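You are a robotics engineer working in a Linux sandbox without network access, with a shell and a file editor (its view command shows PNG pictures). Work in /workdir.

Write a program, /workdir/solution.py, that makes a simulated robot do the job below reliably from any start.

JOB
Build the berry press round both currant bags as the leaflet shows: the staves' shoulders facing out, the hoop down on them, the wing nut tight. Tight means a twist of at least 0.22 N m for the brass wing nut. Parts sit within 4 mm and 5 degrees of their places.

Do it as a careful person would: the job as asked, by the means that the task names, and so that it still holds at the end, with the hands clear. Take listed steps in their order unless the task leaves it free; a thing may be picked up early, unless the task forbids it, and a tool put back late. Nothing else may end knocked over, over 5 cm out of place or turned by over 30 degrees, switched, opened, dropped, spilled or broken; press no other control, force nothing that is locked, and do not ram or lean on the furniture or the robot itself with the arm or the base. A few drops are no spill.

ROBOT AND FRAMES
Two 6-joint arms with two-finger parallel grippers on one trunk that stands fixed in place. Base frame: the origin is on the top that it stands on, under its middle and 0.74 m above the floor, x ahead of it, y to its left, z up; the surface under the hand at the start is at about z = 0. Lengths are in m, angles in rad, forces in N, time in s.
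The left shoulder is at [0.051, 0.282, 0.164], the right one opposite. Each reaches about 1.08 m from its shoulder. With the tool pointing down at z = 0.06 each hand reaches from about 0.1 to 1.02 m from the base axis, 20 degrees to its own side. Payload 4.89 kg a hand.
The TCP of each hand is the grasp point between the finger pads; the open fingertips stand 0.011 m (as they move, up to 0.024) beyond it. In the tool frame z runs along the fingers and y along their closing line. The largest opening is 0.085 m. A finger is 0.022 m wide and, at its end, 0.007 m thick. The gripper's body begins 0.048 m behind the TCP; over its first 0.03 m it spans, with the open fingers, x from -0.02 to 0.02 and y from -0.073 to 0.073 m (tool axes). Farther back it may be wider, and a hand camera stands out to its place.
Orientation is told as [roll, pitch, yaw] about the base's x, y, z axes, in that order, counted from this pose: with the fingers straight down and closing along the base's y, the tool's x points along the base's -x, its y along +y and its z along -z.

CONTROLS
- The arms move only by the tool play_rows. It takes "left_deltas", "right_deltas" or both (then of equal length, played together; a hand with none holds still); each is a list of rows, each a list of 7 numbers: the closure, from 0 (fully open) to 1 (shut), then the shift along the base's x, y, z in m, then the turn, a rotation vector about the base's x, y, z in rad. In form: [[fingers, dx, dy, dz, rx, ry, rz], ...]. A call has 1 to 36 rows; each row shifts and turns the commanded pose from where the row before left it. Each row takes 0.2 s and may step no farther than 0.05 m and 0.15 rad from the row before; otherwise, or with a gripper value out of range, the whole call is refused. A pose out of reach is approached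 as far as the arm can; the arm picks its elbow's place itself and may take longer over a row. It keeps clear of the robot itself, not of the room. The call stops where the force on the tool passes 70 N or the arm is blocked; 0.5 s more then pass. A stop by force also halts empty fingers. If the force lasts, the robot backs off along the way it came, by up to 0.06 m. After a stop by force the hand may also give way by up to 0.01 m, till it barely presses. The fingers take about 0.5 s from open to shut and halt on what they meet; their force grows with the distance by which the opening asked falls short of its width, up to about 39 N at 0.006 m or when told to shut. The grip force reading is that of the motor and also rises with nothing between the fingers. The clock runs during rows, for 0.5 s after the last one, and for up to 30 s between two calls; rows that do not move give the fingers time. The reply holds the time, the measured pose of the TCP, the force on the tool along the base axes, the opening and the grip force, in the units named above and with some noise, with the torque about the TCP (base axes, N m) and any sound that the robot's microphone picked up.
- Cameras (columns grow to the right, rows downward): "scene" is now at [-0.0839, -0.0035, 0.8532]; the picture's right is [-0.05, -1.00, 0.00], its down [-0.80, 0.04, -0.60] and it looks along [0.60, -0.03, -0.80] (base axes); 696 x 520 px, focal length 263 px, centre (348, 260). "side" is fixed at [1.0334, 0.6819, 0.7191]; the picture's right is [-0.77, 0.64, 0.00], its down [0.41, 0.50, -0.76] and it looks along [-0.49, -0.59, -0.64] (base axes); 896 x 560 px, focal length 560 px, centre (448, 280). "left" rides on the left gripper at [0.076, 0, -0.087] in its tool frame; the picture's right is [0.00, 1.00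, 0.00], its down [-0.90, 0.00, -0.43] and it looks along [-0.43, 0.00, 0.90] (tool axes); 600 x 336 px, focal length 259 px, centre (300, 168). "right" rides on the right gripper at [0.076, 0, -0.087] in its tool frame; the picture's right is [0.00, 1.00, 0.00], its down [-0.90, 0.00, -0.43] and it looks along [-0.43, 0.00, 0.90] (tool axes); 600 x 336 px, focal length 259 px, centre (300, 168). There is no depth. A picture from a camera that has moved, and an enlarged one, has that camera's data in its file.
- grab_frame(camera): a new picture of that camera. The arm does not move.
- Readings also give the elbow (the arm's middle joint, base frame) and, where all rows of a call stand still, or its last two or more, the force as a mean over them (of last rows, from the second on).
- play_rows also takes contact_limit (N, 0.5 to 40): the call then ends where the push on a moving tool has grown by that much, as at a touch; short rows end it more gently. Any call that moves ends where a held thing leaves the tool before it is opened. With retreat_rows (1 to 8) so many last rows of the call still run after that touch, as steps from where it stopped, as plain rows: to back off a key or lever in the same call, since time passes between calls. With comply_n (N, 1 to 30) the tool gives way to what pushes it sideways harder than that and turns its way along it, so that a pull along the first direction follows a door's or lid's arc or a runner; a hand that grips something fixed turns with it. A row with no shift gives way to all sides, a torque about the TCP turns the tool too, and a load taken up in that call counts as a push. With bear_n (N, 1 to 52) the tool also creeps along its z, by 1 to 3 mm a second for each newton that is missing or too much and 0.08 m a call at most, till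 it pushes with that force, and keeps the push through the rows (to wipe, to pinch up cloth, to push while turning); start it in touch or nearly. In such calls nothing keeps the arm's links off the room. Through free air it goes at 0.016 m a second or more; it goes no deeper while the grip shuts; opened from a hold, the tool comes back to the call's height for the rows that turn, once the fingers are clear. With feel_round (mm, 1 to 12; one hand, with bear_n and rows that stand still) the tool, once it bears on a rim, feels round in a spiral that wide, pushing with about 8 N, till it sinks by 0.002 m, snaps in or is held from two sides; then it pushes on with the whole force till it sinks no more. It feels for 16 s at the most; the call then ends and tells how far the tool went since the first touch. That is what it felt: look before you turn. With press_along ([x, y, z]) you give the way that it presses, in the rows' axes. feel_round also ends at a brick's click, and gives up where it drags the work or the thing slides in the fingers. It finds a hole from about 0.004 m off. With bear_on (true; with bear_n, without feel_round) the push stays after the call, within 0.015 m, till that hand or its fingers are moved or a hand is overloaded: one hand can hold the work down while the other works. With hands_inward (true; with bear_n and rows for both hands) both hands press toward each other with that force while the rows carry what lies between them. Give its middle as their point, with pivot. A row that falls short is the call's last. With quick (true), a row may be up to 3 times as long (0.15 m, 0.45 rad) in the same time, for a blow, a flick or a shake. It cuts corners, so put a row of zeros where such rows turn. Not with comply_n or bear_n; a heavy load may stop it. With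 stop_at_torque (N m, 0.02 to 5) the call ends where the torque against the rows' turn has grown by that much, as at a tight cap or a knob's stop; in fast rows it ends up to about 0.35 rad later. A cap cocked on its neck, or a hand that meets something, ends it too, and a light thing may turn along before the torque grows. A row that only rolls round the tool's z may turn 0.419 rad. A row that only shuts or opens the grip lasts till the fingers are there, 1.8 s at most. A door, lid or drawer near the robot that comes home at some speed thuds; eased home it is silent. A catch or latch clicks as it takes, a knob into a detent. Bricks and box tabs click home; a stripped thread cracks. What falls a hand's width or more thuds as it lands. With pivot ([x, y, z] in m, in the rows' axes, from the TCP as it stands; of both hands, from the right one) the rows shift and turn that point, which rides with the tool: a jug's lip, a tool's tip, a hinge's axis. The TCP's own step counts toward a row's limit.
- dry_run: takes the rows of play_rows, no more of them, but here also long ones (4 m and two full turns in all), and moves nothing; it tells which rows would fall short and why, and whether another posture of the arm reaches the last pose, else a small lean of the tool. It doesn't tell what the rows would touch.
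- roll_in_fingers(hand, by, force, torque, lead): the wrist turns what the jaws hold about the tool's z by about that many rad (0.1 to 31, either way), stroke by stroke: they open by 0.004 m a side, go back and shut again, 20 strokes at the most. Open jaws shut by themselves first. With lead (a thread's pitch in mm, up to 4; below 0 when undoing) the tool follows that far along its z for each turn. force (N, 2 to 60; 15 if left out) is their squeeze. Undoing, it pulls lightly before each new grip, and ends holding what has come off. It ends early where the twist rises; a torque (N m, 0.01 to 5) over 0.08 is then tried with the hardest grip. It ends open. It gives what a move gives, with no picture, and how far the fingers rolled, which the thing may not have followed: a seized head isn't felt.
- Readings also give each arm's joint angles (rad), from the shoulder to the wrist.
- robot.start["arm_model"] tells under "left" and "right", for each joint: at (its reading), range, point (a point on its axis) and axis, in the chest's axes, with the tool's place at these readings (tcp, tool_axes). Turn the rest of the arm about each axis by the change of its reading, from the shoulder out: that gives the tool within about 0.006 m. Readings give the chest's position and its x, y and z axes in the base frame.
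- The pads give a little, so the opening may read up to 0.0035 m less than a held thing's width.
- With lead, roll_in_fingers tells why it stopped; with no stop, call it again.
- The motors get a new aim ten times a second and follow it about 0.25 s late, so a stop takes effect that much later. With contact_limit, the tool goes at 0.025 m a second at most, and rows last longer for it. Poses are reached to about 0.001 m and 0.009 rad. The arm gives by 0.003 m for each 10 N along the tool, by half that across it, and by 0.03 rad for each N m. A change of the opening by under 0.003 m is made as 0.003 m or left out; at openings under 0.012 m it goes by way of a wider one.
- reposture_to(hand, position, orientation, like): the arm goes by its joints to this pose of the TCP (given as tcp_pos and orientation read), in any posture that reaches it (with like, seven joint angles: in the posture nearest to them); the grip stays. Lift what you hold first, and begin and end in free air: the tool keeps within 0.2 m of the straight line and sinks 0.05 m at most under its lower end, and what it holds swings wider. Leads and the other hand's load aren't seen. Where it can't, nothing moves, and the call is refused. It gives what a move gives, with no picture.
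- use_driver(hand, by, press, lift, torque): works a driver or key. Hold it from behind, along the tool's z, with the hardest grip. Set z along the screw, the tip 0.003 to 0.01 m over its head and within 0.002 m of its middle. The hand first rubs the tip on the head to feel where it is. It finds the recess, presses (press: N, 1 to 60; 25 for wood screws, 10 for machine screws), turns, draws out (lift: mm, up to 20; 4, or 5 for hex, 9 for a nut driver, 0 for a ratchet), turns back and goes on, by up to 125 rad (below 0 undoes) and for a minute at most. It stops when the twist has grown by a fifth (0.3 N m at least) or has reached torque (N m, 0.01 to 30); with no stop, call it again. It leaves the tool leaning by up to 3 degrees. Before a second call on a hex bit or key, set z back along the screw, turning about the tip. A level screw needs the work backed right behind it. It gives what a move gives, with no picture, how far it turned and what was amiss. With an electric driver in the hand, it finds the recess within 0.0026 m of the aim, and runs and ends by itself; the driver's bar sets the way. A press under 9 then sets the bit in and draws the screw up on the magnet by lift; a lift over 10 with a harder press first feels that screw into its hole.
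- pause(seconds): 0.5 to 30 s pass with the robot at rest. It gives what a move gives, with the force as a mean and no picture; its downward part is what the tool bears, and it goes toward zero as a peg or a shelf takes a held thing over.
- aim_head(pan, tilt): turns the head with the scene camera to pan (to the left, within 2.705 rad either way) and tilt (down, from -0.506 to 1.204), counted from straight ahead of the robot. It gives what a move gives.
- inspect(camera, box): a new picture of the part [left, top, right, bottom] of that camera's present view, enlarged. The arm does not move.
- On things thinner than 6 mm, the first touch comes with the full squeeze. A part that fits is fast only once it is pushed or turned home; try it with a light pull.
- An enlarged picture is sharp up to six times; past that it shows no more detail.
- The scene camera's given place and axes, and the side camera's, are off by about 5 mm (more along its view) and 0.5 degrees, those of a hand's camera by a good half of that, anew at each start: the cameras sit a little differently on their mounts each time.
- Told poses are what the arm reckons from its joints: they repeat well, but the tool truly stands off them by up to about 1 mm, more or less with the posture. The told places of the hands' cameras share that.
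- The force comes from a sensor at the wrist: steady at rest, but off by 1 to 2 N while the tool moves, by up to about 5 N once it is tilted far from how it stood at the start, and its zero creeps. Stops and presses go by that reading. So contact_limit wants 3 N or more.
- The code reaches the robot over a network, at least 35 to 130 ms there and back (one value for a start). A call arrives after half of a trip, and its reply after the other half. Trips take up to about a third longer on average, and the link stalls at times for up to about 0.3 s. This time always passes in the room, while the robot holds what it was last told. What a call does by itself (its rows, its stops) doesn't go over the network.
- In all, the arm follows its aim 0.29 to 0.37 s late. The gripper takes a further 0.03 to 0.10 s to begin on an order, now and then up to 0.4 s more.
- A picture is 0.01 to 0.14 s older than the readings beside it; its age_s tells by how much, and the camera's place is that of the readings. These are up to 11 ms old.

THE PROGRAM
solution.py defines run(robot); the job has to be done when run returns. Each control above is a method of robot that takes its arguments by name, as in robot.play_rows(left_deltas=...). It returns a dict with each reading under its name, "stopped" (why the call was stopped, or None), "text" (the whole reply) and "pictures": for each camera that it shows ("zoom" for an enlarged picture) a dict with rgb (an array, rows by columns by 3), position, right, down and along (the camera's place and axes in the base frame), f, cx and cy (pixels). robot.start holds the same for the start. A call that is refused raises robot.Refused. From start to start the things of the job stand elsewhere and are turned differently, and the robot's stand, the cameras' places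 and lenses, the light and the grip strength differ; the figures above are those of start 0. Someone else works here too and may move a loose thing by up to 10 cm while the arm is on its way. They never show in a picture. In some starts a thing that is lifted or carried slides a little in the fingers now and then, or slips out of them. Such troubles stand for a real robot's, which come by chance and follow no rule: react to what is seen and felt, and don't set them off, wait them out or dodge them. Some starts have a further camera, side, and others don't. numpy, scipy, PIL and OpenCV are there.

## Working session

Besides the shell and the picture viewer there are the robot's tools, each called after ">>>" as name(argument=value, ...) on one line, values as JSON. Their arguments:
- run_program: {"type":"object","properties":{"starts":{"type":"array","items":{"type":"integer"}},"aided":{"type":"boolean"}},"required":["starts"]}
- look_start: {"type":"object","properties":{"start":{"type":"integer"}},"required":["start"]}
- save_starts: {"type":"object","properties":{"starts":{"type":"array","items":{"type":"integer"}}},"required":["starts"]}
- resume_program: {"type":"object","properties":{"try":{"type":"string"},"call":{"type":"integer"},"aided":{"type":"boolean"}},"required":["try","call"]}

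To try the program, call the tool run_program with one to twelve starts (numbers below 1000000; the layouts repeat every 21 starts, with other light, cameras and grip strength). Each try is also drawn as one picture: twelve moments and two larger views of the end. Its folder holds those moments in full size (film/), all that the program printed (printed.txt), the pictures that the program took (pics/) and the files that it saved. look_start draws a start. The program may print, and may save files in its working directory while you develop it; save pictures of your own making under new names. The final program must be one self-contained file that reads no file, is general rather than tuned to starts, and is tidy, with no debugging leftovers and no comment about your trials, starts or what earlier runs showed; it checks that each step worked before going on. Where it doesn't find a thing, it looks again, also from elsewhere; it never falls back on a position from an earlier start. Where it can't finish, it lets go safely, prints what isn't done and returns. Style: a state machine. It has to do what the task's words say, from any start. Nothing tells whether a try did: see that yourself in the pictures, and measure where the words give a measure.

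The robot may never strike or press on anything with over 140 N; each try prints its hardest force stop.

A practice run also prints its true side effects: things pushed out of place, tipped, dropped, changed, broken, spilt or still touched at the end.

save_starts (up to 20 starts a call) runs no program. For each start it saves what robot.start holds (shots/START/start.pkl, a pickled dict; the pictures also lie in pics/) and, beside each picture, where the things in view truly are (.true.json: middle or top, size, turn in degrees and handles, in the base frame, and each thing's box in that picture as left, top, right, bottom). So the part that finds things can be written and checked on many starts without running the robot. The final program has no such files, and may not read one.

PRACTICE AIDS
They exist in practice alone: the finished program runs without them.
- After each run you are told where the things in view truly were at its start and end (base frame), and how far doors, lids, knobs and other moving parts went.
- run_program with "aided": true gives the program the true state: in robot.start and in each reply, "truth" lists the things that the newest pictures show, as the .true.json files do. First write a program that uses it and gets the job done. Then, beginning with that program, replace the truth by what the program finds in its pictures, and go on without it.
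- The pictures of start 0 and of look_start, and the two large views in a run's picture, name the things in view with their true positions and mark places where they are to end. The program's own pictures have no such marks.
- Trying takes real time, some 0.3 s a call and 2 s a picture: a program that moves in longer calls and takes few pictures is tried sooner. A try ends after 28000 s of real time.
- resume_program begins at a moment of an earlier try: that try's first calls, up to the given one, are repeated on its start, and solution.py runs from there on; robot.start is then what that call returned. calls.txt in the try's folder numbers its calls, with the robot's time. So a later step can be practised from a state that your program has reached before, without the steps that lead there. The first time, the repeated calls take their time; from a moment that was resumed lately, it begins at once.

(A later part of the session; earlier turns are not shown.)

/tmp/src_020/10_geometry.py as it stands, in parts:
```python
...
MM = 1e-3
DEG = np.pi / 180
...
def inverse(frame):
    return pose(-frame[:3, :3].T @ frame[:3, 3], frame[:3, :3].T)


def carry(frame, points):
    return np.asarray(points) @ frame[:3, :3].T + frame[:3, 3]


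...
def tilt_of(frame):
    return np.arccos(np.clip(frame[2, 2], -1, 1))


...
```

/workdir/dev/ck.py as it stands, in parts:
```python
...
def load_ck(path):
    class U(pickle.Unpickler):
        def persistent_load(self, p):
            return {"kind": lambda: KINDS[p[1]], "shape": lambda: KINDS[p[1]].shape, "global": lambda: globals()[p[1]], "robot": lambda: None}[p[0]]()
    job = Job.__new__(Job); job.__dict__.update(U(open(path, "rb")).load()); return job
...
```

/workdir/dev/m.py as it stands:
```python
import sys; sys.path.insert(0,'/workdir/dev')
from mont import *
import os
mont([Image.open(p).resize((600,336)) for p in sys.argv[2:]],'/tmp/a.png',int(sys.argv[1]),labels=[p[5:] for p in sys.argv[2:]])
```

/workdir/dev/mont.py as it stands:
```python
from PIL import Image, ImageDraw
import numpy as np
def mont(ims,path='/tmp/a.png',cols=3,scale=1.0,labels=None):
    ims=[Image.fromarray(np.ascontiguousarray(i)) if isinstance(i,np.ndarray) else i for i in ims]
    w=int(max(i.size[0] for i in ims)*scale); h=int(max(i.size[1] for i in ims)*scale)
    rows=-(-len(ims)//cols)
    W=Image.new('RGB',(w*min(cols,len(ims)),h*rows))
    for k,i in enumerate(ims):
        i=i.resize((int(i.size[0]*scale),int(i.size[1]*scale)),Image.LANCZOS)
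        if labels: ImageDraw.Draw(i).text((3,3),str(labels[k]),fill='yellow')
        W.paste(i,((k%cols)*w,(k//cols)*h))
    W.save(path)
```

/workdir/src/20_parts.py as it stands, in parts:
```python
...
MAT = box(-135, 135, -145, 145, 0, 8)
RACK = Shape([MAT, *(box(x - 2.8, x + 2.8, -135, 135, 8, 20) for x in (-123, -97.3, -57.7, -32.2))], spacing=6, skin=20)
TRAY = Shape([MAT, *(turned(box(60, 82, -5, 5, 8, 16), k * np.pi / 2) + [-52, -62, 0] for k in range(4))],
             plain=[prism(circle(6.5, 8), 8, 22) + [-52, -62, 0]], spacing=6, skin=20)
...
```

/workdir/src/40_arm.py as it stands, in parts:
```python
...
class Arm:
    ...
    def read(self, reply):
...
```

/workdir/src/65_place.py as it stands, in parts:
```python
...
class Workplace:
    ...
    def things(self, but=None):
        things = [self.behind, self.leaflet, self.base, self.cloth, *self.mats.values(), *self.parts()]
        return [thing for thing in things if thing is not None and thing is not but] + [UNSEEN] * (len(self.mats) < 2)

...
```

>>> run_program(starts=[57,58,59,60,61,63,64])

```text
start 57: the program ran to its end; ended at 1306 s after 679 calls; force stops 0; side effects: none; picture: runs/035_start57/film.png
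truly, at the start (base frame, m): red press base middle [0.459, -0.006, 0.099], turned 92.0 degrees; oak press stave middle [0.41, -0.426, 0.056], turned -180.0 degrees; oak press stave middle [0.527, -0.265, 0.056], turned -110.0 degrees; oak press stave middle [0.345, -0.275, 0.048], turned 42.0 degrees; oak press stave middle [0.409, -0.258, 0.056], turned -180.0 degrees; oak press stave middle [0.344, -0.173, 0.048], turned -29.0 degrees; oak press stave middle [0.505, -0.445, 0.056], turned 147.0 degrees; oak press stave middle [0.474, -0.369, 0.056], turned 0.0 degrees; oak press stave middle [0.474, -0.313, 0.056], turned 0.0 degrees; oak press stave middle [0.474, -0.257, 0.056], turned 0.0 degrees; oak press stave middle [0.474, -0.201, 0.056], turned 0.0 degrees; muslin currant bag middle [0.601, -0.196, 0.043], turned -95.0 degrees; half-round press board middle [0.567, 0.464, 0.019], turned 2.0 degrees; dark press block middle [0.374, 0.42, 0.019], turned -76.0 degrees; muslin currant bag middle [0.609, -0.453, 0.043], turned 165.0 degrees; half-round press board middle [0.667, 0.253, 0.019], turned -90.0 degrees
truly, at the end (base frame, m): red press base middle [0.459, -0.006, 0.099], turned 92.0 degrees; oak press stave middle [0.452, -0.073, 0.078], turned -88.0 degrees; oak press stave middle [0.514, -0.025, 0.078], turned -16.0 degrees; oak press stave middle [0.385, 0.013, 0.078], turned 164.0 degrees; oak press stave middle [0.408, 0.047, 0.078], turned 128.0 degrees; oak press stave middle [0.487, 0.05, 0.078], turned 56.0 degrees; oak press stave middle [0.412, -0.062, 0.078], turned -124.0 degrees; oak press stave middle [0.386, -0.029, 0.078], turned -160.0 degrees; oak press stave middle [0.49, -0.059, 0.078], turned -53.0 degrees; oak press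 stave middle [0.512, 0.017, 0.078], turned 21.0 degrees; oak press stave middle [0.447, 0.061, 0.078], turned 92.0 degrees; muslin currant bag middle [0.48, -0.006, 0.065], turned -88.0 degrees; half-round press board middle [0.417, -0.008, 0.114], turned 92.0 degrees; dark press block middle [0.449, 0.018, 0.14], turned 92.0 degrees; muslin currant bag middle [0.419, -0.009, 0.065], turned 92.0 degrees; half-round press board middle [0.482, -0.005, 0.114], turned -88.0 degrees
!! Setback the board is not where it was
  final hoop 0 0.714 1.07 0.747
  final board 0 0.686 1.01 0.739
  final board 1 0.631 1.02 0.44
  final block 0 0.652 0.87 0.88
  final block 1 0.693 0.576 0.986
  final plate 0 0.757 0.838 0.821
The press is built and its nut is tight.

start 58: the program ran to its end; ended at 1335 s after 691 calls; force stops 0; side effects: none; picture: runs/035_start58/film.png
truly, at the start (base frame, m): red press base middle [0.471, -0.017, 0.099], turned 97.0 degrees; oak press stave middle [0.612, -0.323, 0.056], turned 47.0 degrees; oak press stave middle [0.513, -0.465, 0.048], turned -100.0 degrees; oak press stave middle [0.343, -0.257, 0.048], turned -116.0 degrees; oak press stave middle [0.402, -0.249, 0.056], turned -180.0 degrees; oak press stave middle [0.343, -0.305, 0.048], turned 164.0 degrees; oak press stave middle [0.608, -0.424, 0.056], turned -97.0 degrees; oak press stave middle [0.636, -0.278, 0.056], turned 178.0 degrees; oak press stave middle [0.467, -0.305, 0.056], turned 0.0 degrees; oak press stave middle [0.467, -0.249, 0.056], turned 0.0 degrees; oak press stave middle [0.467, -0.193, 0.056], turned 0.0 degrees; muslin currant bag middle [0.546, -0.235, 0.043], turned 90.0 degrees; half-round press board middle [0.577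, 0.428, 0.022], turned 159.0 degrees; dark press block middle [0.393, 0.451, 0.019], turned 65.0 degrees; muslin currant bag middle [0.55, -0.375, 0.043], turned -90.0 degrees; half-round press board middle [0.646, 0.26, 0.02], turned -73.0 degrees
truly, at the end (base frame, m): red press base middle [0.471, -0.017, 0.099], turned 97.0 degrees; oak press stave middle [0.506, -0.067, 0.078], turned -47.0 degrees; oak press stave middle [0.428, -0.076, 0.078], turned -119.0 degrees; oak press stave middle [0.522, 0.01, 0.078], turned 24.0 degrees; oak press stave middle [0.415, 0.031, 0.078], turned 133.0 degrees; oak press stave middle [0.4, -0.046, 0.078], turned -155.0 degrees; oak press stave middle [0.469, -0.085, 0.078], turned -84.0 degrees; oak press stave middle [0.527, -0.031, 0.078], turned -11.0 degrees; oak press stave middle [0.395, -0.005, 0.078], turned 169.0 degrees; oak press stave middle [0.494, 0.041, 0.078], turned 61.0 degrees; oak press stave middle [0.453, 0.048, 0.078], turned 97.0 degrees; muslin currant bag middle [0.491, -0.013, 0.065], turned -82.0 degrees; half-round press board middle [0.494, -0.015, 0.114], turned -83.0 degrees; dark press block middle [0.459, 0.007, 0.14], turned 96.0 degrees; muslin currant bag middle [0.43, -0.021, 0.065], turned 96.0 degrees; half-round press board middle [0.43, -0.022, 0.114], turned 97.0 degrees
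!! Setback the plate did not come up
  final hoop 0 0.647 0.595 0.991
  final board 0 0.698 0.647 0.431
  final board 1 0.678 1.38 0.461
  final block 0 0.643 1.94 0.336
  final block 1 0.684 1.47 0.993
  final plate 0 0.71 0.716 0.598
The press is built and its nut is tight.

start 59: the program ran to its end; ended at 2028 s after 1060 calls; force stops 0; side effects: none; picture: runs/035_start59/film.png
truly, at the start (base frame, m): red press base middle [0.472, 0.1, 0.099], turned 90.0 degrees; oak press stave middle [0.305, -0.348, 0.009], turned 71.0 degrees; oak press stave middle [0.643, -0.045, 0.048], turned 100.0 degrees; oak press stave middle [0.347, -0.195, 0.048], turned -166.0 degrees; oak press stave middle [0.402, -0.149, 0.056], turned -180.0 degrees; oak press stave middle [0.402, -0.093, 0.056], turned -180.0 degrees; oak press stave middle [0.543, -0.241, 0.056], turned -53.0 degrees; oak press stave middle [0.577, -0.011, 0.009], turned -89.0 degrees; oak press stave middle [0.344, -0.072, 0.048], turned -139.0 degrees; oak press stave middle [0.467, -0.149, 0.056], turned 0.0 degrees; oak press stave middle [0.467, -0.093, 0.056], turned 0.0 degrees; muslin currant bag middle [0.557, -0.157, 0.043], turned 109.0 degrees; half-round press board middle [0.647, 0.545, 0.022], turned -118.0 degrees; dark press block middle [0.498, 0.539, 0.02], turned 157.0 degrees; muslin currant bag middle [0.564, -0.322, 0.043], turned -151.0 degrees; half-round press board middle [0.609, 0.333, 0.022], turned -90.0 degrees
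truly, at the end (base frame, m): red press base middle [0.472, 0.1, 0.099], turned 90.0 degrees; oak press stave middle [0.423, 0.046, 0.078], turned -126.0 degrees; oak press stave middle [0.526, 0.121, 0.078], turned 18.0 degrees; oak press stave middle [0.398, 0.08, 0.078], turned -162.0 degrees; oak press stave middle [0.526, 0.08, 0.078], turned -17.0 degrees; oak press stave middle [0.501, 0.154, 0.078], turned 54.0 degrees; oak press stave middle [0.501, 0.046, 0.078], turned -54.0 degrees; oak press stave middle [0.462, 0.033, 0.078], turned -90.0 degrees; oak press stave middle [0.422, 0.154, 0.078], turned 127.0 degrees; oak press stave middle [0.398, 0.121, 0.078], turned 162.0 degrees; oak press stave middle [0.462, 0.167, 0.078], turned 90.0 degrees; muslin currant bag middle [0.492, 0.1, 0.065], turned -89.0 degrees; half-round press board middle [0.43, 0.101, 0.114], turned 90.0 degrees; dark press block middle [0.463, 0.076, 0.14], turned -90.0 degrees; muslin currant bag middle [0.432, 0.099, 0.065], turned 89.0 degrees; half-round press board middle [0.494, 0.101, 0.114], turned -90.0 degrees
!! Setback the right arm did not arrive: stopped in row 18 (right hand): the held thing left the tool; the commanded pose is now the measured one
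!! Setback the stave is not where it was
!! Setback the stave did not come up
!! Setback the right arm did not arrive: stopped in row 23 (right hand): the held thing left the tool; the commanded pose is now the measured one
!! Setback the stave did not come up
!! Setback the board did not come up
  final hoop 0 0.737 1.27 0.284
  final board 0 0.728 1.07 0.104
  final board 1 0.755 1.62 0.57
  final block 0 0.662 1.63 0.472
  final block 1 0.724 2.2 0.684
  final plate 0 0.8 1.2 0.678
The press is built and its nut is tight.

start 60: the program ran to its end; ended at 1282 s after 668 calls; force stops 0; side effects: none; picture: runs/035_start60/film.png
truly, at the start (base frame, m): red press base middle [0.451, -0.069, 0.099], turned 84.0 degrees; oak press stave middle [0.503, -0.465, 0.056], turned -165.0 degrees; oak press stave middle [0.309, -0.454, 0.015], turned 93.0 degrees; oak press stave middle [0.402, -0.355, 0.056], turned -180.0 degrees; oak press stave middle [0.402, -0.299, 0.056], turned -180.0 degrees; oak press stave middle [0.365, -0.243, 0.048], turned 170.0 degrees; oak press stave middle [0.623, -0.491, 0.056], turned -77.0 degrees; oak press stave middle [0.622, -0.433, 0.056], turned 96.0 degrees; oak press stave middle [0.346, -0.314, 0.048], turned 93.0 degrees; oak press stave middle [0.467, -0.299, 0.056], turned 0.0 degrees; oak press stave middle [0.467, -0.243, 0.056], turned 0.0 degrees; muslin currant bag middle [0.659, -0.246, 0.041], turned -166.0 degrees; half-round press board middle [0.652, 0.404, 0.019], turned -47.0 degrees; dark press block middle [0.511, 0.399, 0.02], turned -93.0 degrees; muslin currant bag middle [0.55, -0.295, 0.043], turned 77.0 degrees; half-round press board middle [0.619, 0.168, 0.022],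 turned -97.0 degrees
truly, at the end (base frame, m): red press base middle [0.451, -0.069, 0.099], turned 84.0 degrees; oak press stave middle [0.376, -0.081, 0.078], turned -167.0 degrees; oak press stave middle [0.396, -0.117, 0.078], turned -133.0 degrees; oak press stave middle [0.502, -0.095, 0.078], turned -25.0 degrees; oak press stave middle [0.507, -0.054, 0.078], turned 12.0 degrees; oak press stave middle [0.407, -0.01, 0.078], turned 121.0 degrees; oak press stave middle [0.434, -0.134, 0.078], turned -96.0 degrees; oak press stave middle [0.474, -0.126, 0.078], turned -60.0 degrees; oak press stave middle [0.38, -0.04, 0.078], turned 156.0 degrees; oak press stave middle [0.486, -0.017, 0.078], turned 48.0 degrees; oak press stave middle [0.449, -0.001, 0.078], turned 84.0 degrees; muslin currant bag middle [0.471, -0.072, 0.065], turned -95.0 degrees; half-round press board middle [0.409, -0.065, 0.114], turned 84.0 degrees; dark press block middle [0.445, -0.043, 0.14], turned -96.0 degrees; muslin currant bag middle [0.411, -0.065, 0.065], turned 82.0 degrees; half-round press board middle [0.474, -0.072, 0.114], turned -96.0 degrees
  final hoop 0 0.648 0.65 0.486
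  final board 0 0.715 0.682 0.708
  final board 1 0.707 1.05 0.369
  final block 0 0.659 1.46 0.973
  final block 1 0.7 1.75 0.563
  final plate 0 0.736 0.671 0.611
The press is built and its nut is tight.

start 61: the program ran to its end; ended at 1498 s after 710 calls; force stops 0; side effects: none; picture: runs/035_start61/film.png
truly, at the start (base frame, m): red press base middle [0.452, 0.036, 0.099], turned 90.0 degrees; oak press stave middle [0.624, -0.328, 0.056], turned -60.0 degrees; oak press stave middle [0.402, -0.311, 0.056], turned 180.0 degrees; oak press stave middle [0.402, -0.255, 0.056], turned -180.0 degrees; oak press stave middle [0.402, -0.199, 0.056], turned -180.0 degrees; oak press stave middle [0.36, -0.223, 0.048], turned -12.0 degrees; oak press stave middle [0.473, -0.45, 0.015], turned -22.0 degrees; oak press stave middle [0.31, -0.347, 0.009], turned 28.0 degrees; oak press stave middle [0.467, -0.255, 0.056], turned 0.0 degrees; oak press stave middle [0.434, -0.146, 0.056], turned 5.0 degrees; oak press stave middle [0.348, -0.121, 0.048], turned 166.0 degrees; muslin currant bag middle [0.527, -0.155, 0.043], turned 70.0 degrees; half-round press board middle [0.608, 0.471, 0.022], turned 179.0 degrees; dark press block middle [0.397, 0.508, 0.02], turned 1.0 degrees; muslin currant bag middle [0.55, -0.325, 0.043], turned -90.0 degrees; half-round press board middle [0.659, 0.259, 0.02], turned -152.0 degrees
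truly, at the end (base frame, m): red press base middle [0.452, 0.036, 0.099], turned 90.0 degrees; oak press stave middle [0.482, -0.018, 0.078], turned -54.0 degrees; oak press stave middle [0.378, 0.015, 0.078], turned -161.0 degrees; oak press stave middle [0.506, 0.016, 0.078], turned -17.0 degrees; oak press stave middle [0.402, 0.09, 0.078], turned 127.0 degrees; oak press stave middle [0.378, 0.056, 0.078], turned 163.0 degrees; oak press stave middle [0.443, -0.03, 0.078], turned -89.0 degrees; oak press stave middle [0.403, -0.018, 0.078], turned -125.0 degrees; oak press stave middle [0.506, 0.058, 0.078], turned 19.0 degrees; oak press stave middle [0.442, 0.103, 0.078], turned 91.0 degrees; oak press stave middle [0.481, 0.09, 0.078], turned 55.0 degrees; muslin currant bag middle [0.473, 0.035, 0.065], turned -89.0 degrees; half-round press board middle [0.475, 0.035, 0.114], turned -90.0 degrees; dark press block middle [0.444, 0.011, 0.14], turned 90.0 degrees; muslin currant bag middle [0.411, 0.036, 0.065], turned 90.0 degrees; half-round press board middle [0.411, 0.035, 0.114], turned 91.0 degrees
  final hoop 0 0.635 0.596 0.653
  final board 0 0.651 1.18 1.09
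  final board 1 0.626 1.83 0.435
  final block 0 0.584 1.9 1.08
  final block 1 0.663 0.999 0.947
  final plate 0 0.733 0.363 0.502
The press is built and its nut is tight.

start 63: the program ran to its end; ended at 1282 s after 645 calls; force stops 0; side effects: none; picture: runs/035_start63/film.png
truly, at the start (base frame, m): red press base middle [0.479, -0.011, 0.099], turned 94.0 degrees; oak press stave middle [0.419, -0.435, 0.056], turned -178.0 degrees; oak press stave middle [0.362, -0.423, 0.048], turned 153.0 degrees; oak press stave middle [0.416, -0.323, 0.056], turned -178.0 degrees; oak press stave middle [0.343, -0.256, 0.048], turned -91.0 degrees; oak press stave middle [0.346, -0.326, 0.048], turned 76.0 degrees; oak press stave middle [0.544, -0.44, 0.056], turned 60.0 degrees; oak press stave middle [0.53, -0.375, 0.056], turned -77.0 degrees; oak press stave middle [0.48, -0.321, 0.056], turned 2.0 degrees; oak press stave middle [0.345, -0.206, 0.048], turned 128.0 degrees; oak press stave middle [0.477, -0.209, 0.056], turned 2.0 degrees; muslin currant bag middle [0.557, -0.249, 0.043], turned 92.0 degrees; half-round press board middle [0.654, 0.365, 0.021], turned 74.0 degrees; dark press block middle [0.658, 0.461, 0.012], turned 81.0 degrees; muslin currant bag middle [0.637, -0.433, 0.043], turned -100.0 degrees; half-round press board middle [0.609, 0.233, 0.022], turned -90.0 degrees
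truly, at the end (base frame, m): red press base middle [0.479, -0.011, 0.099], turned 94.0 degrees; oak press stave middle [0.434, -0.069, 0.078], turned -121.0 degrees; oak press stave middle [0.474, -0.079, 0.078], turned -85.0 degrees; oak press stave middle [0.534, -0.029, 0.078], turned -14.0 degrees; oak press stave middle [0.531, 0.013, 0.078], turned 22.0 degrees; oak press stave middle [0.404, 0.004, 0.078], turned 167.0 degrees; oak press stave middle [0.407, -0.037, 0.078], turned -157.0 degrees; oak press stave middle [0.512, -0.063, 0.078], turned -50.0 degrees; oak press stave middle [0.426, 0.039, 0.078], turned 131.0 degrees; oak press stave middle [0.504, 0.045, 0.078], turned 58.0 degrees; oak press stave middle [0.464, 0.054, 0.078], turned 94.0 degrees; muslin currant bag middle [0.499, -0.009, 0.065], turned -85.0 degrees; half-round press board middle [0.437, -0.015, 0.114], turned 95.0 degrees; dark press block middle [0.467, 0.012, 0.14], turned 94.0 degrees; muslin currant bag middle [0.439, -0.015, 0.065], turned 93.0 degrees; half-round press board middle [0.502, -0.01, 0.114], turned -86.0 degrees
  final hoop 0 0.68 1.11 0.578
  final board 0 0.741 0.938 0.626
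  final board 1 0.74 1.22 0.607
  final block 0 0.667 1.03 0.664
  final block 1 0.684 0.741 0.847
  final plate 0 0.769 0.879 0.584
The press is built and its nut is tight.

start 64: the program ran to its end; ended at 1983 s after 1052 calls; force stops 2, the hardest at 70 N; side effects: none; picture: runs/035_start64/film.png
truly, at the start (base frame, m): red press base middle [0.451, -0.058, 0.099], turned 89.0 degrees; oak press stave middle [0.526, -0.476, 0.056], turned -51.0 degrees; oak press stave middle [0.641, -0.378, 0.056], turned -16.0 degrees; oak press stave middle [0.402, -0.355, 0.056], turned -180.0 degrees; oak press stave middle [0.402, -0.299, 0.056], turned -180.0 degrees; oak press stave middle [0.342, -0.315, 0.048], turned 109.0 degrees; oak press stave middle [0.6, -0.581, 0.009], turned 59.0 degrees; oak press stave middle [0.641, -0.447, 0.056], turned -120.0 degrees; oak press stave middle [0.467, -0.355, 0.056], turned 0.0 degrees; oak press stave middle [0.467, -0.299, 0.056], turned 0.0 degrees; oak press stave middle [0.345, -0.222, 0.048], turned 97.0 degrees; muslin currant bag middle [0.663, -0.198, 0.039], turned -5.0 degrees; half-round press board middle [0.595, 0.391, 0.022], turned -168.0 degrees; dark press block middle [0.467, 0.384, 0.02], turned 87.0 degrees; muslin currant bag middle [0.513, -0.333, 0.043], turned -87.0 degrees; half-round press board middle [0.648, 0.128, 0.021], turned 111.0 degrees
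truly, at the end (base frame, m): red press base middle [0.451, -0.058, 0.099], turned 89.0 degrees; oak press stave middle [0.402, -0.112, 0.078], turned -126.0 degrees; oak press stave middle [0.505, -0.08, 0.078], turned -19.0 degrees; oak press stave middle [0.377, -0.078, 0.078], turned -162.0 degrees; oak press stave middle [0.378, -0.036, 0.078], turned 162.0 degrees; oak press stave middle [0.505, -0.038, 0.078], turned 17.0 degrees; oak press stave middle [0.441, -0.125, 0.078], turned -90.0 degrees; oak press stave middle [0.48, -0.113, 0.078], turned -55.0 degrees; oak press stave middle [0.402, -0.004, 0.078], turned 125.0 degrees; oak press stave middle [0.482, -0.004, 0.078], turned 54.0 degrees; oak press stave middle [0.442, 0.009, 0.078], turned 89.0 degrees; muslin currant bag middle [0.411, -0.059, 0.065], turned 87.0 degrees; half-round press board middle [0.409, -0.057, 0.114], turned 90.0 degrees; dark press block middle [0.444, -0.031, 0.14], turned -91.0 degrees; muslin currant bag middle [0.471, -0.059, 0.065], turned -90.0 degrees; half-round press board middle [0.474, -0.058, 0.114], turned -89.0 degrees
!! Setback the left arm did not arrive: stopped in row 10 (left hand): the held thing left the tool; the commanded pose is now the measured one
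!! Setback the fingers did not close on the board
!! Setback the right hand did not get the board
!! Setback the right hand did not get the board
!! Setback the right hand did not get the board
!! Setback the fingers did not close on the board
!! Setback the right hand did not get the board
!! Setback the fingers did not close on the board
  final hoop 0 0.637 0.456 0.782
  final board 0 0.606 1.19 0.52
  final board 1 0.626 2.04 1.44
  final block 0 0.631 3.22 1.13
  final block 1 0.71 3.22 1.02
  final plate 0 0.616 1.5 0.817
The press is built and its nut is tight.
```

```bash
cd /workdir; awk '/!!/{f=1} f' runs/035_start64/log.txt | grep -v "again\|checkpoint\|     right \|     left \|audit\|search\|leaflet\| base " | cut -c1-175 | head -84; grep -n "70 N\|too hard\|passed" runs/035_start64/log.txt | cut -c1-220
```

```text
 490   712 !! Setback the left arm did not arrive: stopped in row 10 (left hand): the held thing left the tool; the commanded pose is now the measured one
 525   743   reconsider nut 0.56 0.56 0.0443
 525   743   reconsider block 0.611 0.609 0.257
 525   745   reconsider board 0.637 0.719 179.4
 525   745 stock left missing {}
 525   746 == board None left [0.595 0.39 0.006] merit 0.62 16 16 give 0 t 959.9
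 528   753   seen 0.811 newest 0.811 [-0.8 -0.4 0.1] 0.152 tilt 176.2 z -7.81
 531   755   seen 0.806 newest 0.737 [-0.4 0.4 1.8] 0.448 tilt 176.2 z -5.75
 534   758   gripped -33.7 12.3 [-0.1 0.9 10.5]
 534   758 !! Setback the fingers did not close on the board
 569   789   reconsider nut 0.498 0.495 0.627
 569   790   reconsider block 0.573 0.571 180.0
 569   791   reconsider board 0.647 0.665 178.8
 569   791 stock left missing {}
 569   793 == board None left [0.595 0.388 0.007] merit 0.31 16 16 give 0 t 1017.6
 572   800   seen 0.765 newest 0.765 [0.9 -0.6 0] 0.56 tilt 178.1 z -7.46
 575   801   seen 0.808 newest 0.79 [-0.4 0.3 0.9] 0.621 tilt 177.9 z -6.25
 578   804   gripped 0.3 39.1 [0.7 0.9 -0.3]
 581   811   in hand 0.759 0.707 [1.8 1 0.7] [1.4 0.1 -0.2] 48.1
 581   811   handover gap 19.9 [-0.5 -0.8 0.2] [0.433 0.771 -0.467]
 587   822   taken None 0.833 -14 [1.6 -0.6 4.2] 48.1
 589   828 !! Setback the right hand did not get the board
 593   838   in hand 0.753 0.664 [-1.6 0.9 -0.1] [-0.592 0.194 0.347] 48.1
 596   842   lowered [0.084 0.414 -0.151] [1.2 1.1 0.5] [-0.19 0.14 0.04] True
 602   847   seen 0.813 newest 0.76 [-0.28 -0.274 0.132] 0.66 tilt 177.7 z -6.32
 602   848 == board None left [0.595 0.387 0.008] merit 0.385 16 16 give 0 t 1098.7
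 605   851   seen 0.774 newest 0.774 [-0.38 -0.1 0.026] 0.287 tilt 177.5 z -6.34
 608   853   seen 0.783 newest 0.753 [0.27 -0.137 -0.403] 0.504 tilt 177.9 z -6.47
 611   856   gripped 0.3 39.9 [1 2.3 0.4]
 614   863   in hand 0.751 0.691 [0.571 0.081 0.72] [1.6 -0.1 -1.9] 48.1
 614   863   handover gap 16.6 [0.588 -0.562 -0.581] [-0.5 0.8 0.1]
 620   874   taken None 0.451 -14 [2.3 -1.4 1.4] 48.1
 622   879 !! Setback the right hand did not get the board
 626   889   in hand 0.676 0.599 [-1.6 1.7 -0.1] [-0.367 0.113 0.084] 48.1
 629   893   lowered [-0.1 -1 0.8] [1.2 1.5 1.1] [-0.21 0.13 -0.08] True
 635   898   seen 0.8 newest 0.778 [-0.483 -0.41 0.151] 0.472 tilt 178.2 z -6.29
 635   899 == board None left [0.595 0.386 0.008] merit 0.203 16 16 give 0 t 1170.4
 638   903   seen 0.791 newest 0.791 [0.141 0.014 -0.054] 0.479 tilt 177.7 z -6.37
 641   905   seen 0.79 newest 0.751 [-0.372 0.244 0.612] 0.388 tilt 177.4 z -5.95
 644   907   gripped 0.3 39.8 [0.9 1.8 -0.2]
 647   914   in hand 0.751 0.7 [1.6 0.8 0.6] [1.3 -0.2 -0.7] 48.1
 647   914   handover gap 19.7 [-0.5 -0.8 0.2] [0.438 0.768 -0.467]
 653   925   taken None 0.71 -14 [1 0.8 2.8] 48.1
 655   931 !! Setback the right hand did not get the board
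 659   941   in hand 0.728 0.649 [-1.8 1.3 0.2] [-0.496 0.269 0.402] 48.1
 662   946   lowered [0.023 0.396 -0.668] [1 1.8 -0.1] [-0.24 0.13 0.03] True
 668   950   seen 0.823 newest 0.783 [-0.227 -0.596 -0.293] 0.293 tilt 177.2 z -6.4
 668   952 == board None left [0.594 0.386 0.008] merit 0.101 16 16 give 0 t 1240.7
 671   954   seen 0.817 newest 0.817 [0.087 -0.118 -0.022] 0.361 tilt 176.9 z -6.42
 674   956   seen 0.824 newest 0.782 [-0.151 0.178 0.458] 0.248 tilt 176.7 z -6.06
 677   959   gripped -33.7 40 [-0.7 4.2 16.4]
 677   959 !! Setback the fingers did not close on the board
 696   972 no route left [0.633 0.25 0.386]
 696   973 no route left [0.531 -0.012 0.4]
 702   984   reconsider nut 0.535 0.537 0.753
 702   984   reconsider block 0.604 0.61 0.785
 702   985   reconsider board 0.759 0.756 0.0168
 702   985 stock left missing {}
 702   987 == board None left [0.596 0.384 0.006] merit 0.0388 16 16 give 0 t 1281.0
 705   993   seen 0.787 newest 0.787 [-1 -0.1 0.2] 0.22 tilt 176.1 z -8.24
 708   995   seen 0.818 newest 0.753 [-0.5 0.2 1.7] 0.267 tilt 176.2 z -6.37
 711   998   gripped 0.3 39.9 [0.8 1.6 -0.9]
 714  1006   in hand 0.775 0.716 [1 0.9 -0] [0.048 -0.144 -0.109] 48.1
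 714  1006   handover gap 18.1 [-0.5 -0.8 0.2] [0.461 0.758 -0.462]
 720  1016   taken None 0.55 -14 [1.2 0 3.2] 48.1
 722  1023 !! Setback the right hand did not get the board
 726  1032   in hand 0.649 0.666 [-2.1 1.5 -0.3] [-0.694 0.451 0.191] 48.1
 729  1036   lowered [-0.362 0.365 0.766] [1.5 1.6 0.8] [-0.18 0.2 0.04] True
 735  1041   seen 0.814 newest 0.789 [-0.3 -1.3 0.3] 0.398 tilt 176.2 z -6
 735  1042 == board None left [0.594 0.383 0.008] merit 0.0194 16 16 give 0 t 1359.2
 738  1044   seen 0.834 newest 0.834 [0.067 -0.071 -0.011] 0.0989 tilt 176.1 z -6.03
 741  1046   seen 0.839 newest 0.787 [0.022 0.067 0.328] 0.215 tilt 176.1 z -5.84
 744  1049   gripped -19.5 3.4 [0.6 -0.1 3.3]
 744  1049 !! Setback the fingers did not close on the board
 778  1083   reconsider nut 0.469 0.47 0.154
 778  1084   reconsider block 0.562 0.598 179.7
 778  1085   reconsider block 0.6 0.6 180.0
 778  1085 stock left missing {}
 778  1087 == board None left [0.46 0.452 0.013] merit 0.918 16 16 give 0 t 1400.3
 781  1094   seen 0.716 newest 0.716 [-0.8 -1.3 0.3] 1.62 tilt 177.1 z -2.48
 784  1096   seen 0.744 newest 0.682 [-0.1 0.9 1.7] 1.22 tilt 177.7 z -0.0962
 787  1098   gripped 0.3 39.3 [0.8 1 2.4]
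 791  1107   in hand 0.787 0.736 [0.7 1 0.1] [1.4 1 -0.8] 48.1
 791  1107   handover gap 15.1 [-0.783 -0.481 0.395] [0.776 0.261 -0.574]
590: 534   758     left 3 {} at [596.4 388.7 45.1] roll 0.0236 F [-0.1 0.9 10.5] T [-0.9 -0.2 -0.1] w 14.1 stopped in row 1 (left hand): the force on the tool passed its limit at 70 N (the readings are from after the sto
816: 744  1049     left 3 {} at [596.4 381.7 45] roll 0.0198 F [0.6 -0.1 3.3] T [-0.08 0 0.04] w 28.3 stopped in row 2 (left hand): the force on the tool passed its limit at 70 N (the readings are from after the stop); t
```

```bash
cd /workdir; awk '($1>=531 && $1<=535)||($1>=576&&$1<=579)||($1>=675&&$1<=677)||($1>=742&&$1<=744)' runs/035_start64/log.txt | cut -c1-330; python3 dev/m.py 3 runs/035_start64/o0531_approach.jpg runs/035_start64/o0581_held.jpg runs/035_start64/o0585_meet.jpg runs/035_start64/o0741_approach.jpg runs/035_start64/o0784_approach.jpg runs/035_start64/o0525_stock.jpg; ls runs/035_start64/o058*
```

```text
 531   755   seen 0.806 newest 0.737 [-0.4 0.4 1.8] 0.448 tilt 176.2 z -5.75
 532   756     left 4 {} at [595.3 385.5 66.9] roll 0.0316 F [1.1 1.6 -1] T [-0.21 0.16 0.04] w 64 None
 533   757     left 8 {'contact_limit': 6} at [594.5 388.1 39] roll 0.024 F [1.6 1.2 -0.3] T [-0.16 0.21 0.06] w 64 None
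 534   758     left 3 {} at [596.4 388.7 45.1] roll 0.0236 F [-0.1 0.9 10.5] T [-0.9 -0.2 -0.1] w 14.1 stopped in row 1 (left hand): the force on the tool passed its limit at 70 N (the readings are from after the stop); the commanded pose is now the measured one
 534   758   gripped -33.7 12.3 [-0.1 0.9 10.5]
 534   758 !! Setback the fingers did not close on the board
 535   759     left 3 {} at [596.2 388.5 45.8] roll 0.0235 F [1.4 1.1 -0.4] T [-0.15 0.2 0.04] w 22.1 None
 576   802     left 4 {} at [595.5 385.5 67.5] roll 0.0189 F [0.8 1.9 -0.9] T [-0.26 0.1 0.03] w 64.5 None
 577   803     left 8 {'contact_limit': 6} at [595.7 386.2 37.5] roll 0.0123 F [1.1 1 -0.8] T [-0.12 0.15 0.05] w 64.5 None
 578   804     left 3 {} at [595.7 386.1 37.6] roll 0.0116 F [0.7 0.9 -0.3] T [-0.12 0.1 0.04] w 48.1 None
 578   804   gripped 0.3 39.1 [0.7 0.9 -0.3]
 579   806     left 5 {'contact_limit': 20} at [595.1 386.0 56.7] roll 0.0116 F [1.2 0.9 -1.4] T [-0.12 0.16 0.04] w 48.1 None
 675   957     left 4 {} at [595.4 382.4 67.9] roll 0.0115 F [1.3 2.1 -0.8] T [-0.31 0.18 0.04] w 63.6 None
 676   958     left 8 {'contact_limit': 6} at [593.9 384.6 37.9] roll 0.0115 F [0.8 1.9 -0.2] T [-0.26 0.09 0.05] w 63.6 None
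 677   959     left 3 {} at [595.7 385.4 45.6] roll 0.00625 F [-0.7 4.2 16.4] T [-0.58 0.01 0.03] w 14.1 None
 677   959   gripped -33.7 40 [-0.7 4.2 16.4]
 677   959 !! Setback the fingers did not close on the board
 742  1047     left 4 {} at [594.0 378.6 68.3] roll 0.0222 F [0.9 1.2 -0.8] T [-0.16 0.16 0.05] w 63.6 None
 743  1048     left 8 {'contact_limit': 6} at [594.8 381.4 37.8] roll 0.0184 F [1.5 1.1 -0.9] T [-0.14 0.22 0.06] w 63.6 None
 744  1049     left 3 {} at [596.4 381.7 45] roll 0.0198 F [0.6 -0.1 3.3] T [-0.08 0 0.04] w 28.3 stopped in row 2 (left hand): the force on the tool passed its limit at 70 N (the readings are from after the stop); the commanded pose is now the measured one
 744  1049   gripped -19.5 3.4 [0.6 -0.1 3.3]
 744  1049 !! Setback the fingers did not close on the board
runs/035_start64/o0581_held.jpg
runs/035_start64/o0585_meet.jpg
```

View /tmp/a.png

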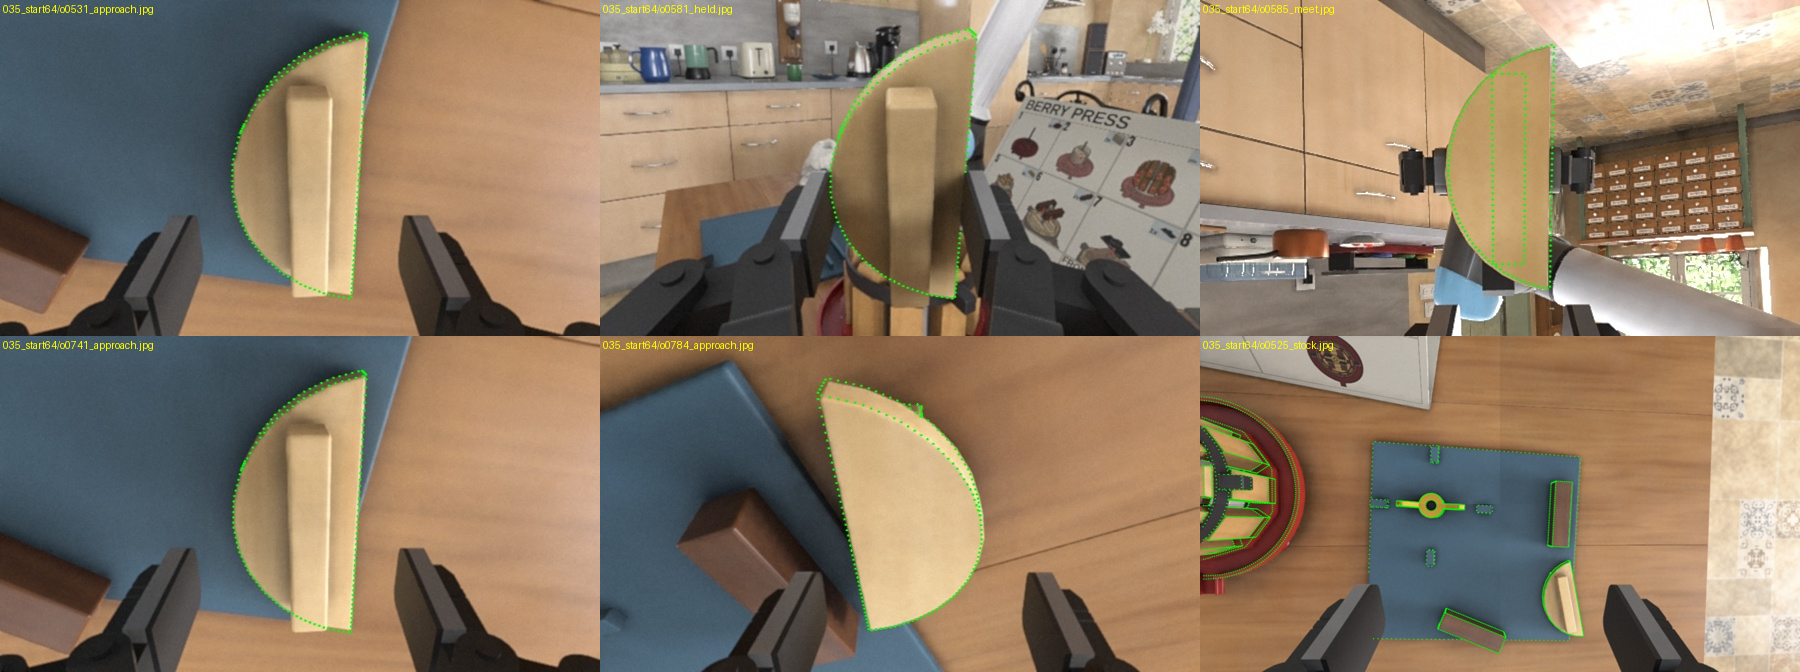

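```bash
cd /workdir; cat > /tmp/t3.py <<'EOF'
exec(open('/workdir/dev/ck.py').read())
def buried(shape, frame, things):
    points, floor = carry(frame, shape.corners), 0
    for mat in things:
        if mat.shape in (RACK, TRAY):
            local = carry(inverse(mat.frame), points)
            floor = np.maximum(floor, 8 * MM * np.all(np.abs(local[:, :2]) < MAT[:, :2].max(0)*MM - 5*MM, axis=1))
    return (floor - points[:, 2]).max()
allv=[]
for d in sorted(glob.glob('/workdir/runs/03[0345]*')):
    seen=set()
    for f in sorted(glob.glob(d+'/ck[0-9][0-9][0-9][0-9].pkl')):
        try: j=load_ck(f)
        except Exception as e: print(e); break
        for p in j.loose:
            key=tuple(np.round(p.frame.ravel(),5))
            if key in seen: continue
            seen.add(key); b=buried(p.shape,p.frame,j.things())/MM; allv.append(b)
            if b>2.5: print(f[-24:],p.kind.name,p.middle,round(tilt_of(p.frame)/DEG),round(b,1))
print(len(allv),np.percentile(allv,[0,1,50,95,99]))
EOF
python3 /tmp/t3.py | tail -30; grep -n "neighbours(\|follow_part(\|polish(" src/*.py | cut -c1-170
```

```text
s/030_start33/ck0952.pkl stave [ 0.4  -0.21  0.02] 94 4.0
s/035_start59/ck0841.pkl board [0.65 0.55 0.02] 4 8.1
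s/035_start59/ck0844.pkl board [0.65 0.55 0.02] 5 8.0
s/035_start59/ck0851.pkl board [0.65 0.55 0.02] 5 4.6
s/035_start64/ck0525.pkl board [0.6  0.39 0.01] 176 15.9
s/035_start64/ck0569.pkl board [0.59 0.39 0.01] 179 15.5
s/035_start64/ck0602.pkl board [0.6  0.39 0.01] 178 14.3
s/035_start64/ck0635.pkl board [0.59 0.39 0.01] 178 14.3
s/035_start64/ck0668.pkl board [0.59 0.39 0.01] 177 14.4
s/035_start64/ck0702.pkl board [0.6  0.38 0.01] 176 16.3
s/035_start64/ck0735.pkl board [0.59 0.38 0.01] 176 14.0
s/035_start64/ck0778.pkl board [0.46 0.45 0.01] 177 2.7
823 [-179.74 -163.34   -0.7     0.47    7.21]
src/50_find.py:103:def neighbours(part, parts):
src/50_find.py:145:def polish(views, shape, frame, others):
src/50_find.py:232:        return polish(self.views, kind.shape, best, others)
src/50_find.py:260:        score = edge_score(self.views, part.shape, part.frame, neighbours(part, [each for each in known if isinstance(each, Part)]))
src/65_place.py:32:def follow_part(views, part, others, reach=5 * MM, give=LOOSE):
src/65_place.py:38:    others = neighbours(part, others)
src/65_place.py:214:        score, frame = follow_part(views, Thing(self.basket(), self.base.frame), self.parts(), reach, SETTLED)
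src/65_place.py:271:        score, part.frame = follow_part(views, part, [other for other in self.parts() if other not in doubles], 2.5 * MM, SETTLED)
src/65_place.py:299:            score, part.frame = follow_part(views, part, self.parts())
src/70_job.py:176:        score, frame = follow_part(views, part, self.parts(), reach, RESTING if len(views) < 2 else MEASURED)
src/70_job.py:177:        newest = edge_score(views[-1:], part.shape, frame, neighbours(part, self.parts()))
src/70_job.py:186:        part.frame = by_seam(views, frame, neighbours(part, self.parts())) if part.shape is BAG else frame
src/70_job.py:526:                score, part.frame = follow_part(views, part, self.parts(), 2.5 * MM, RESTING)
```

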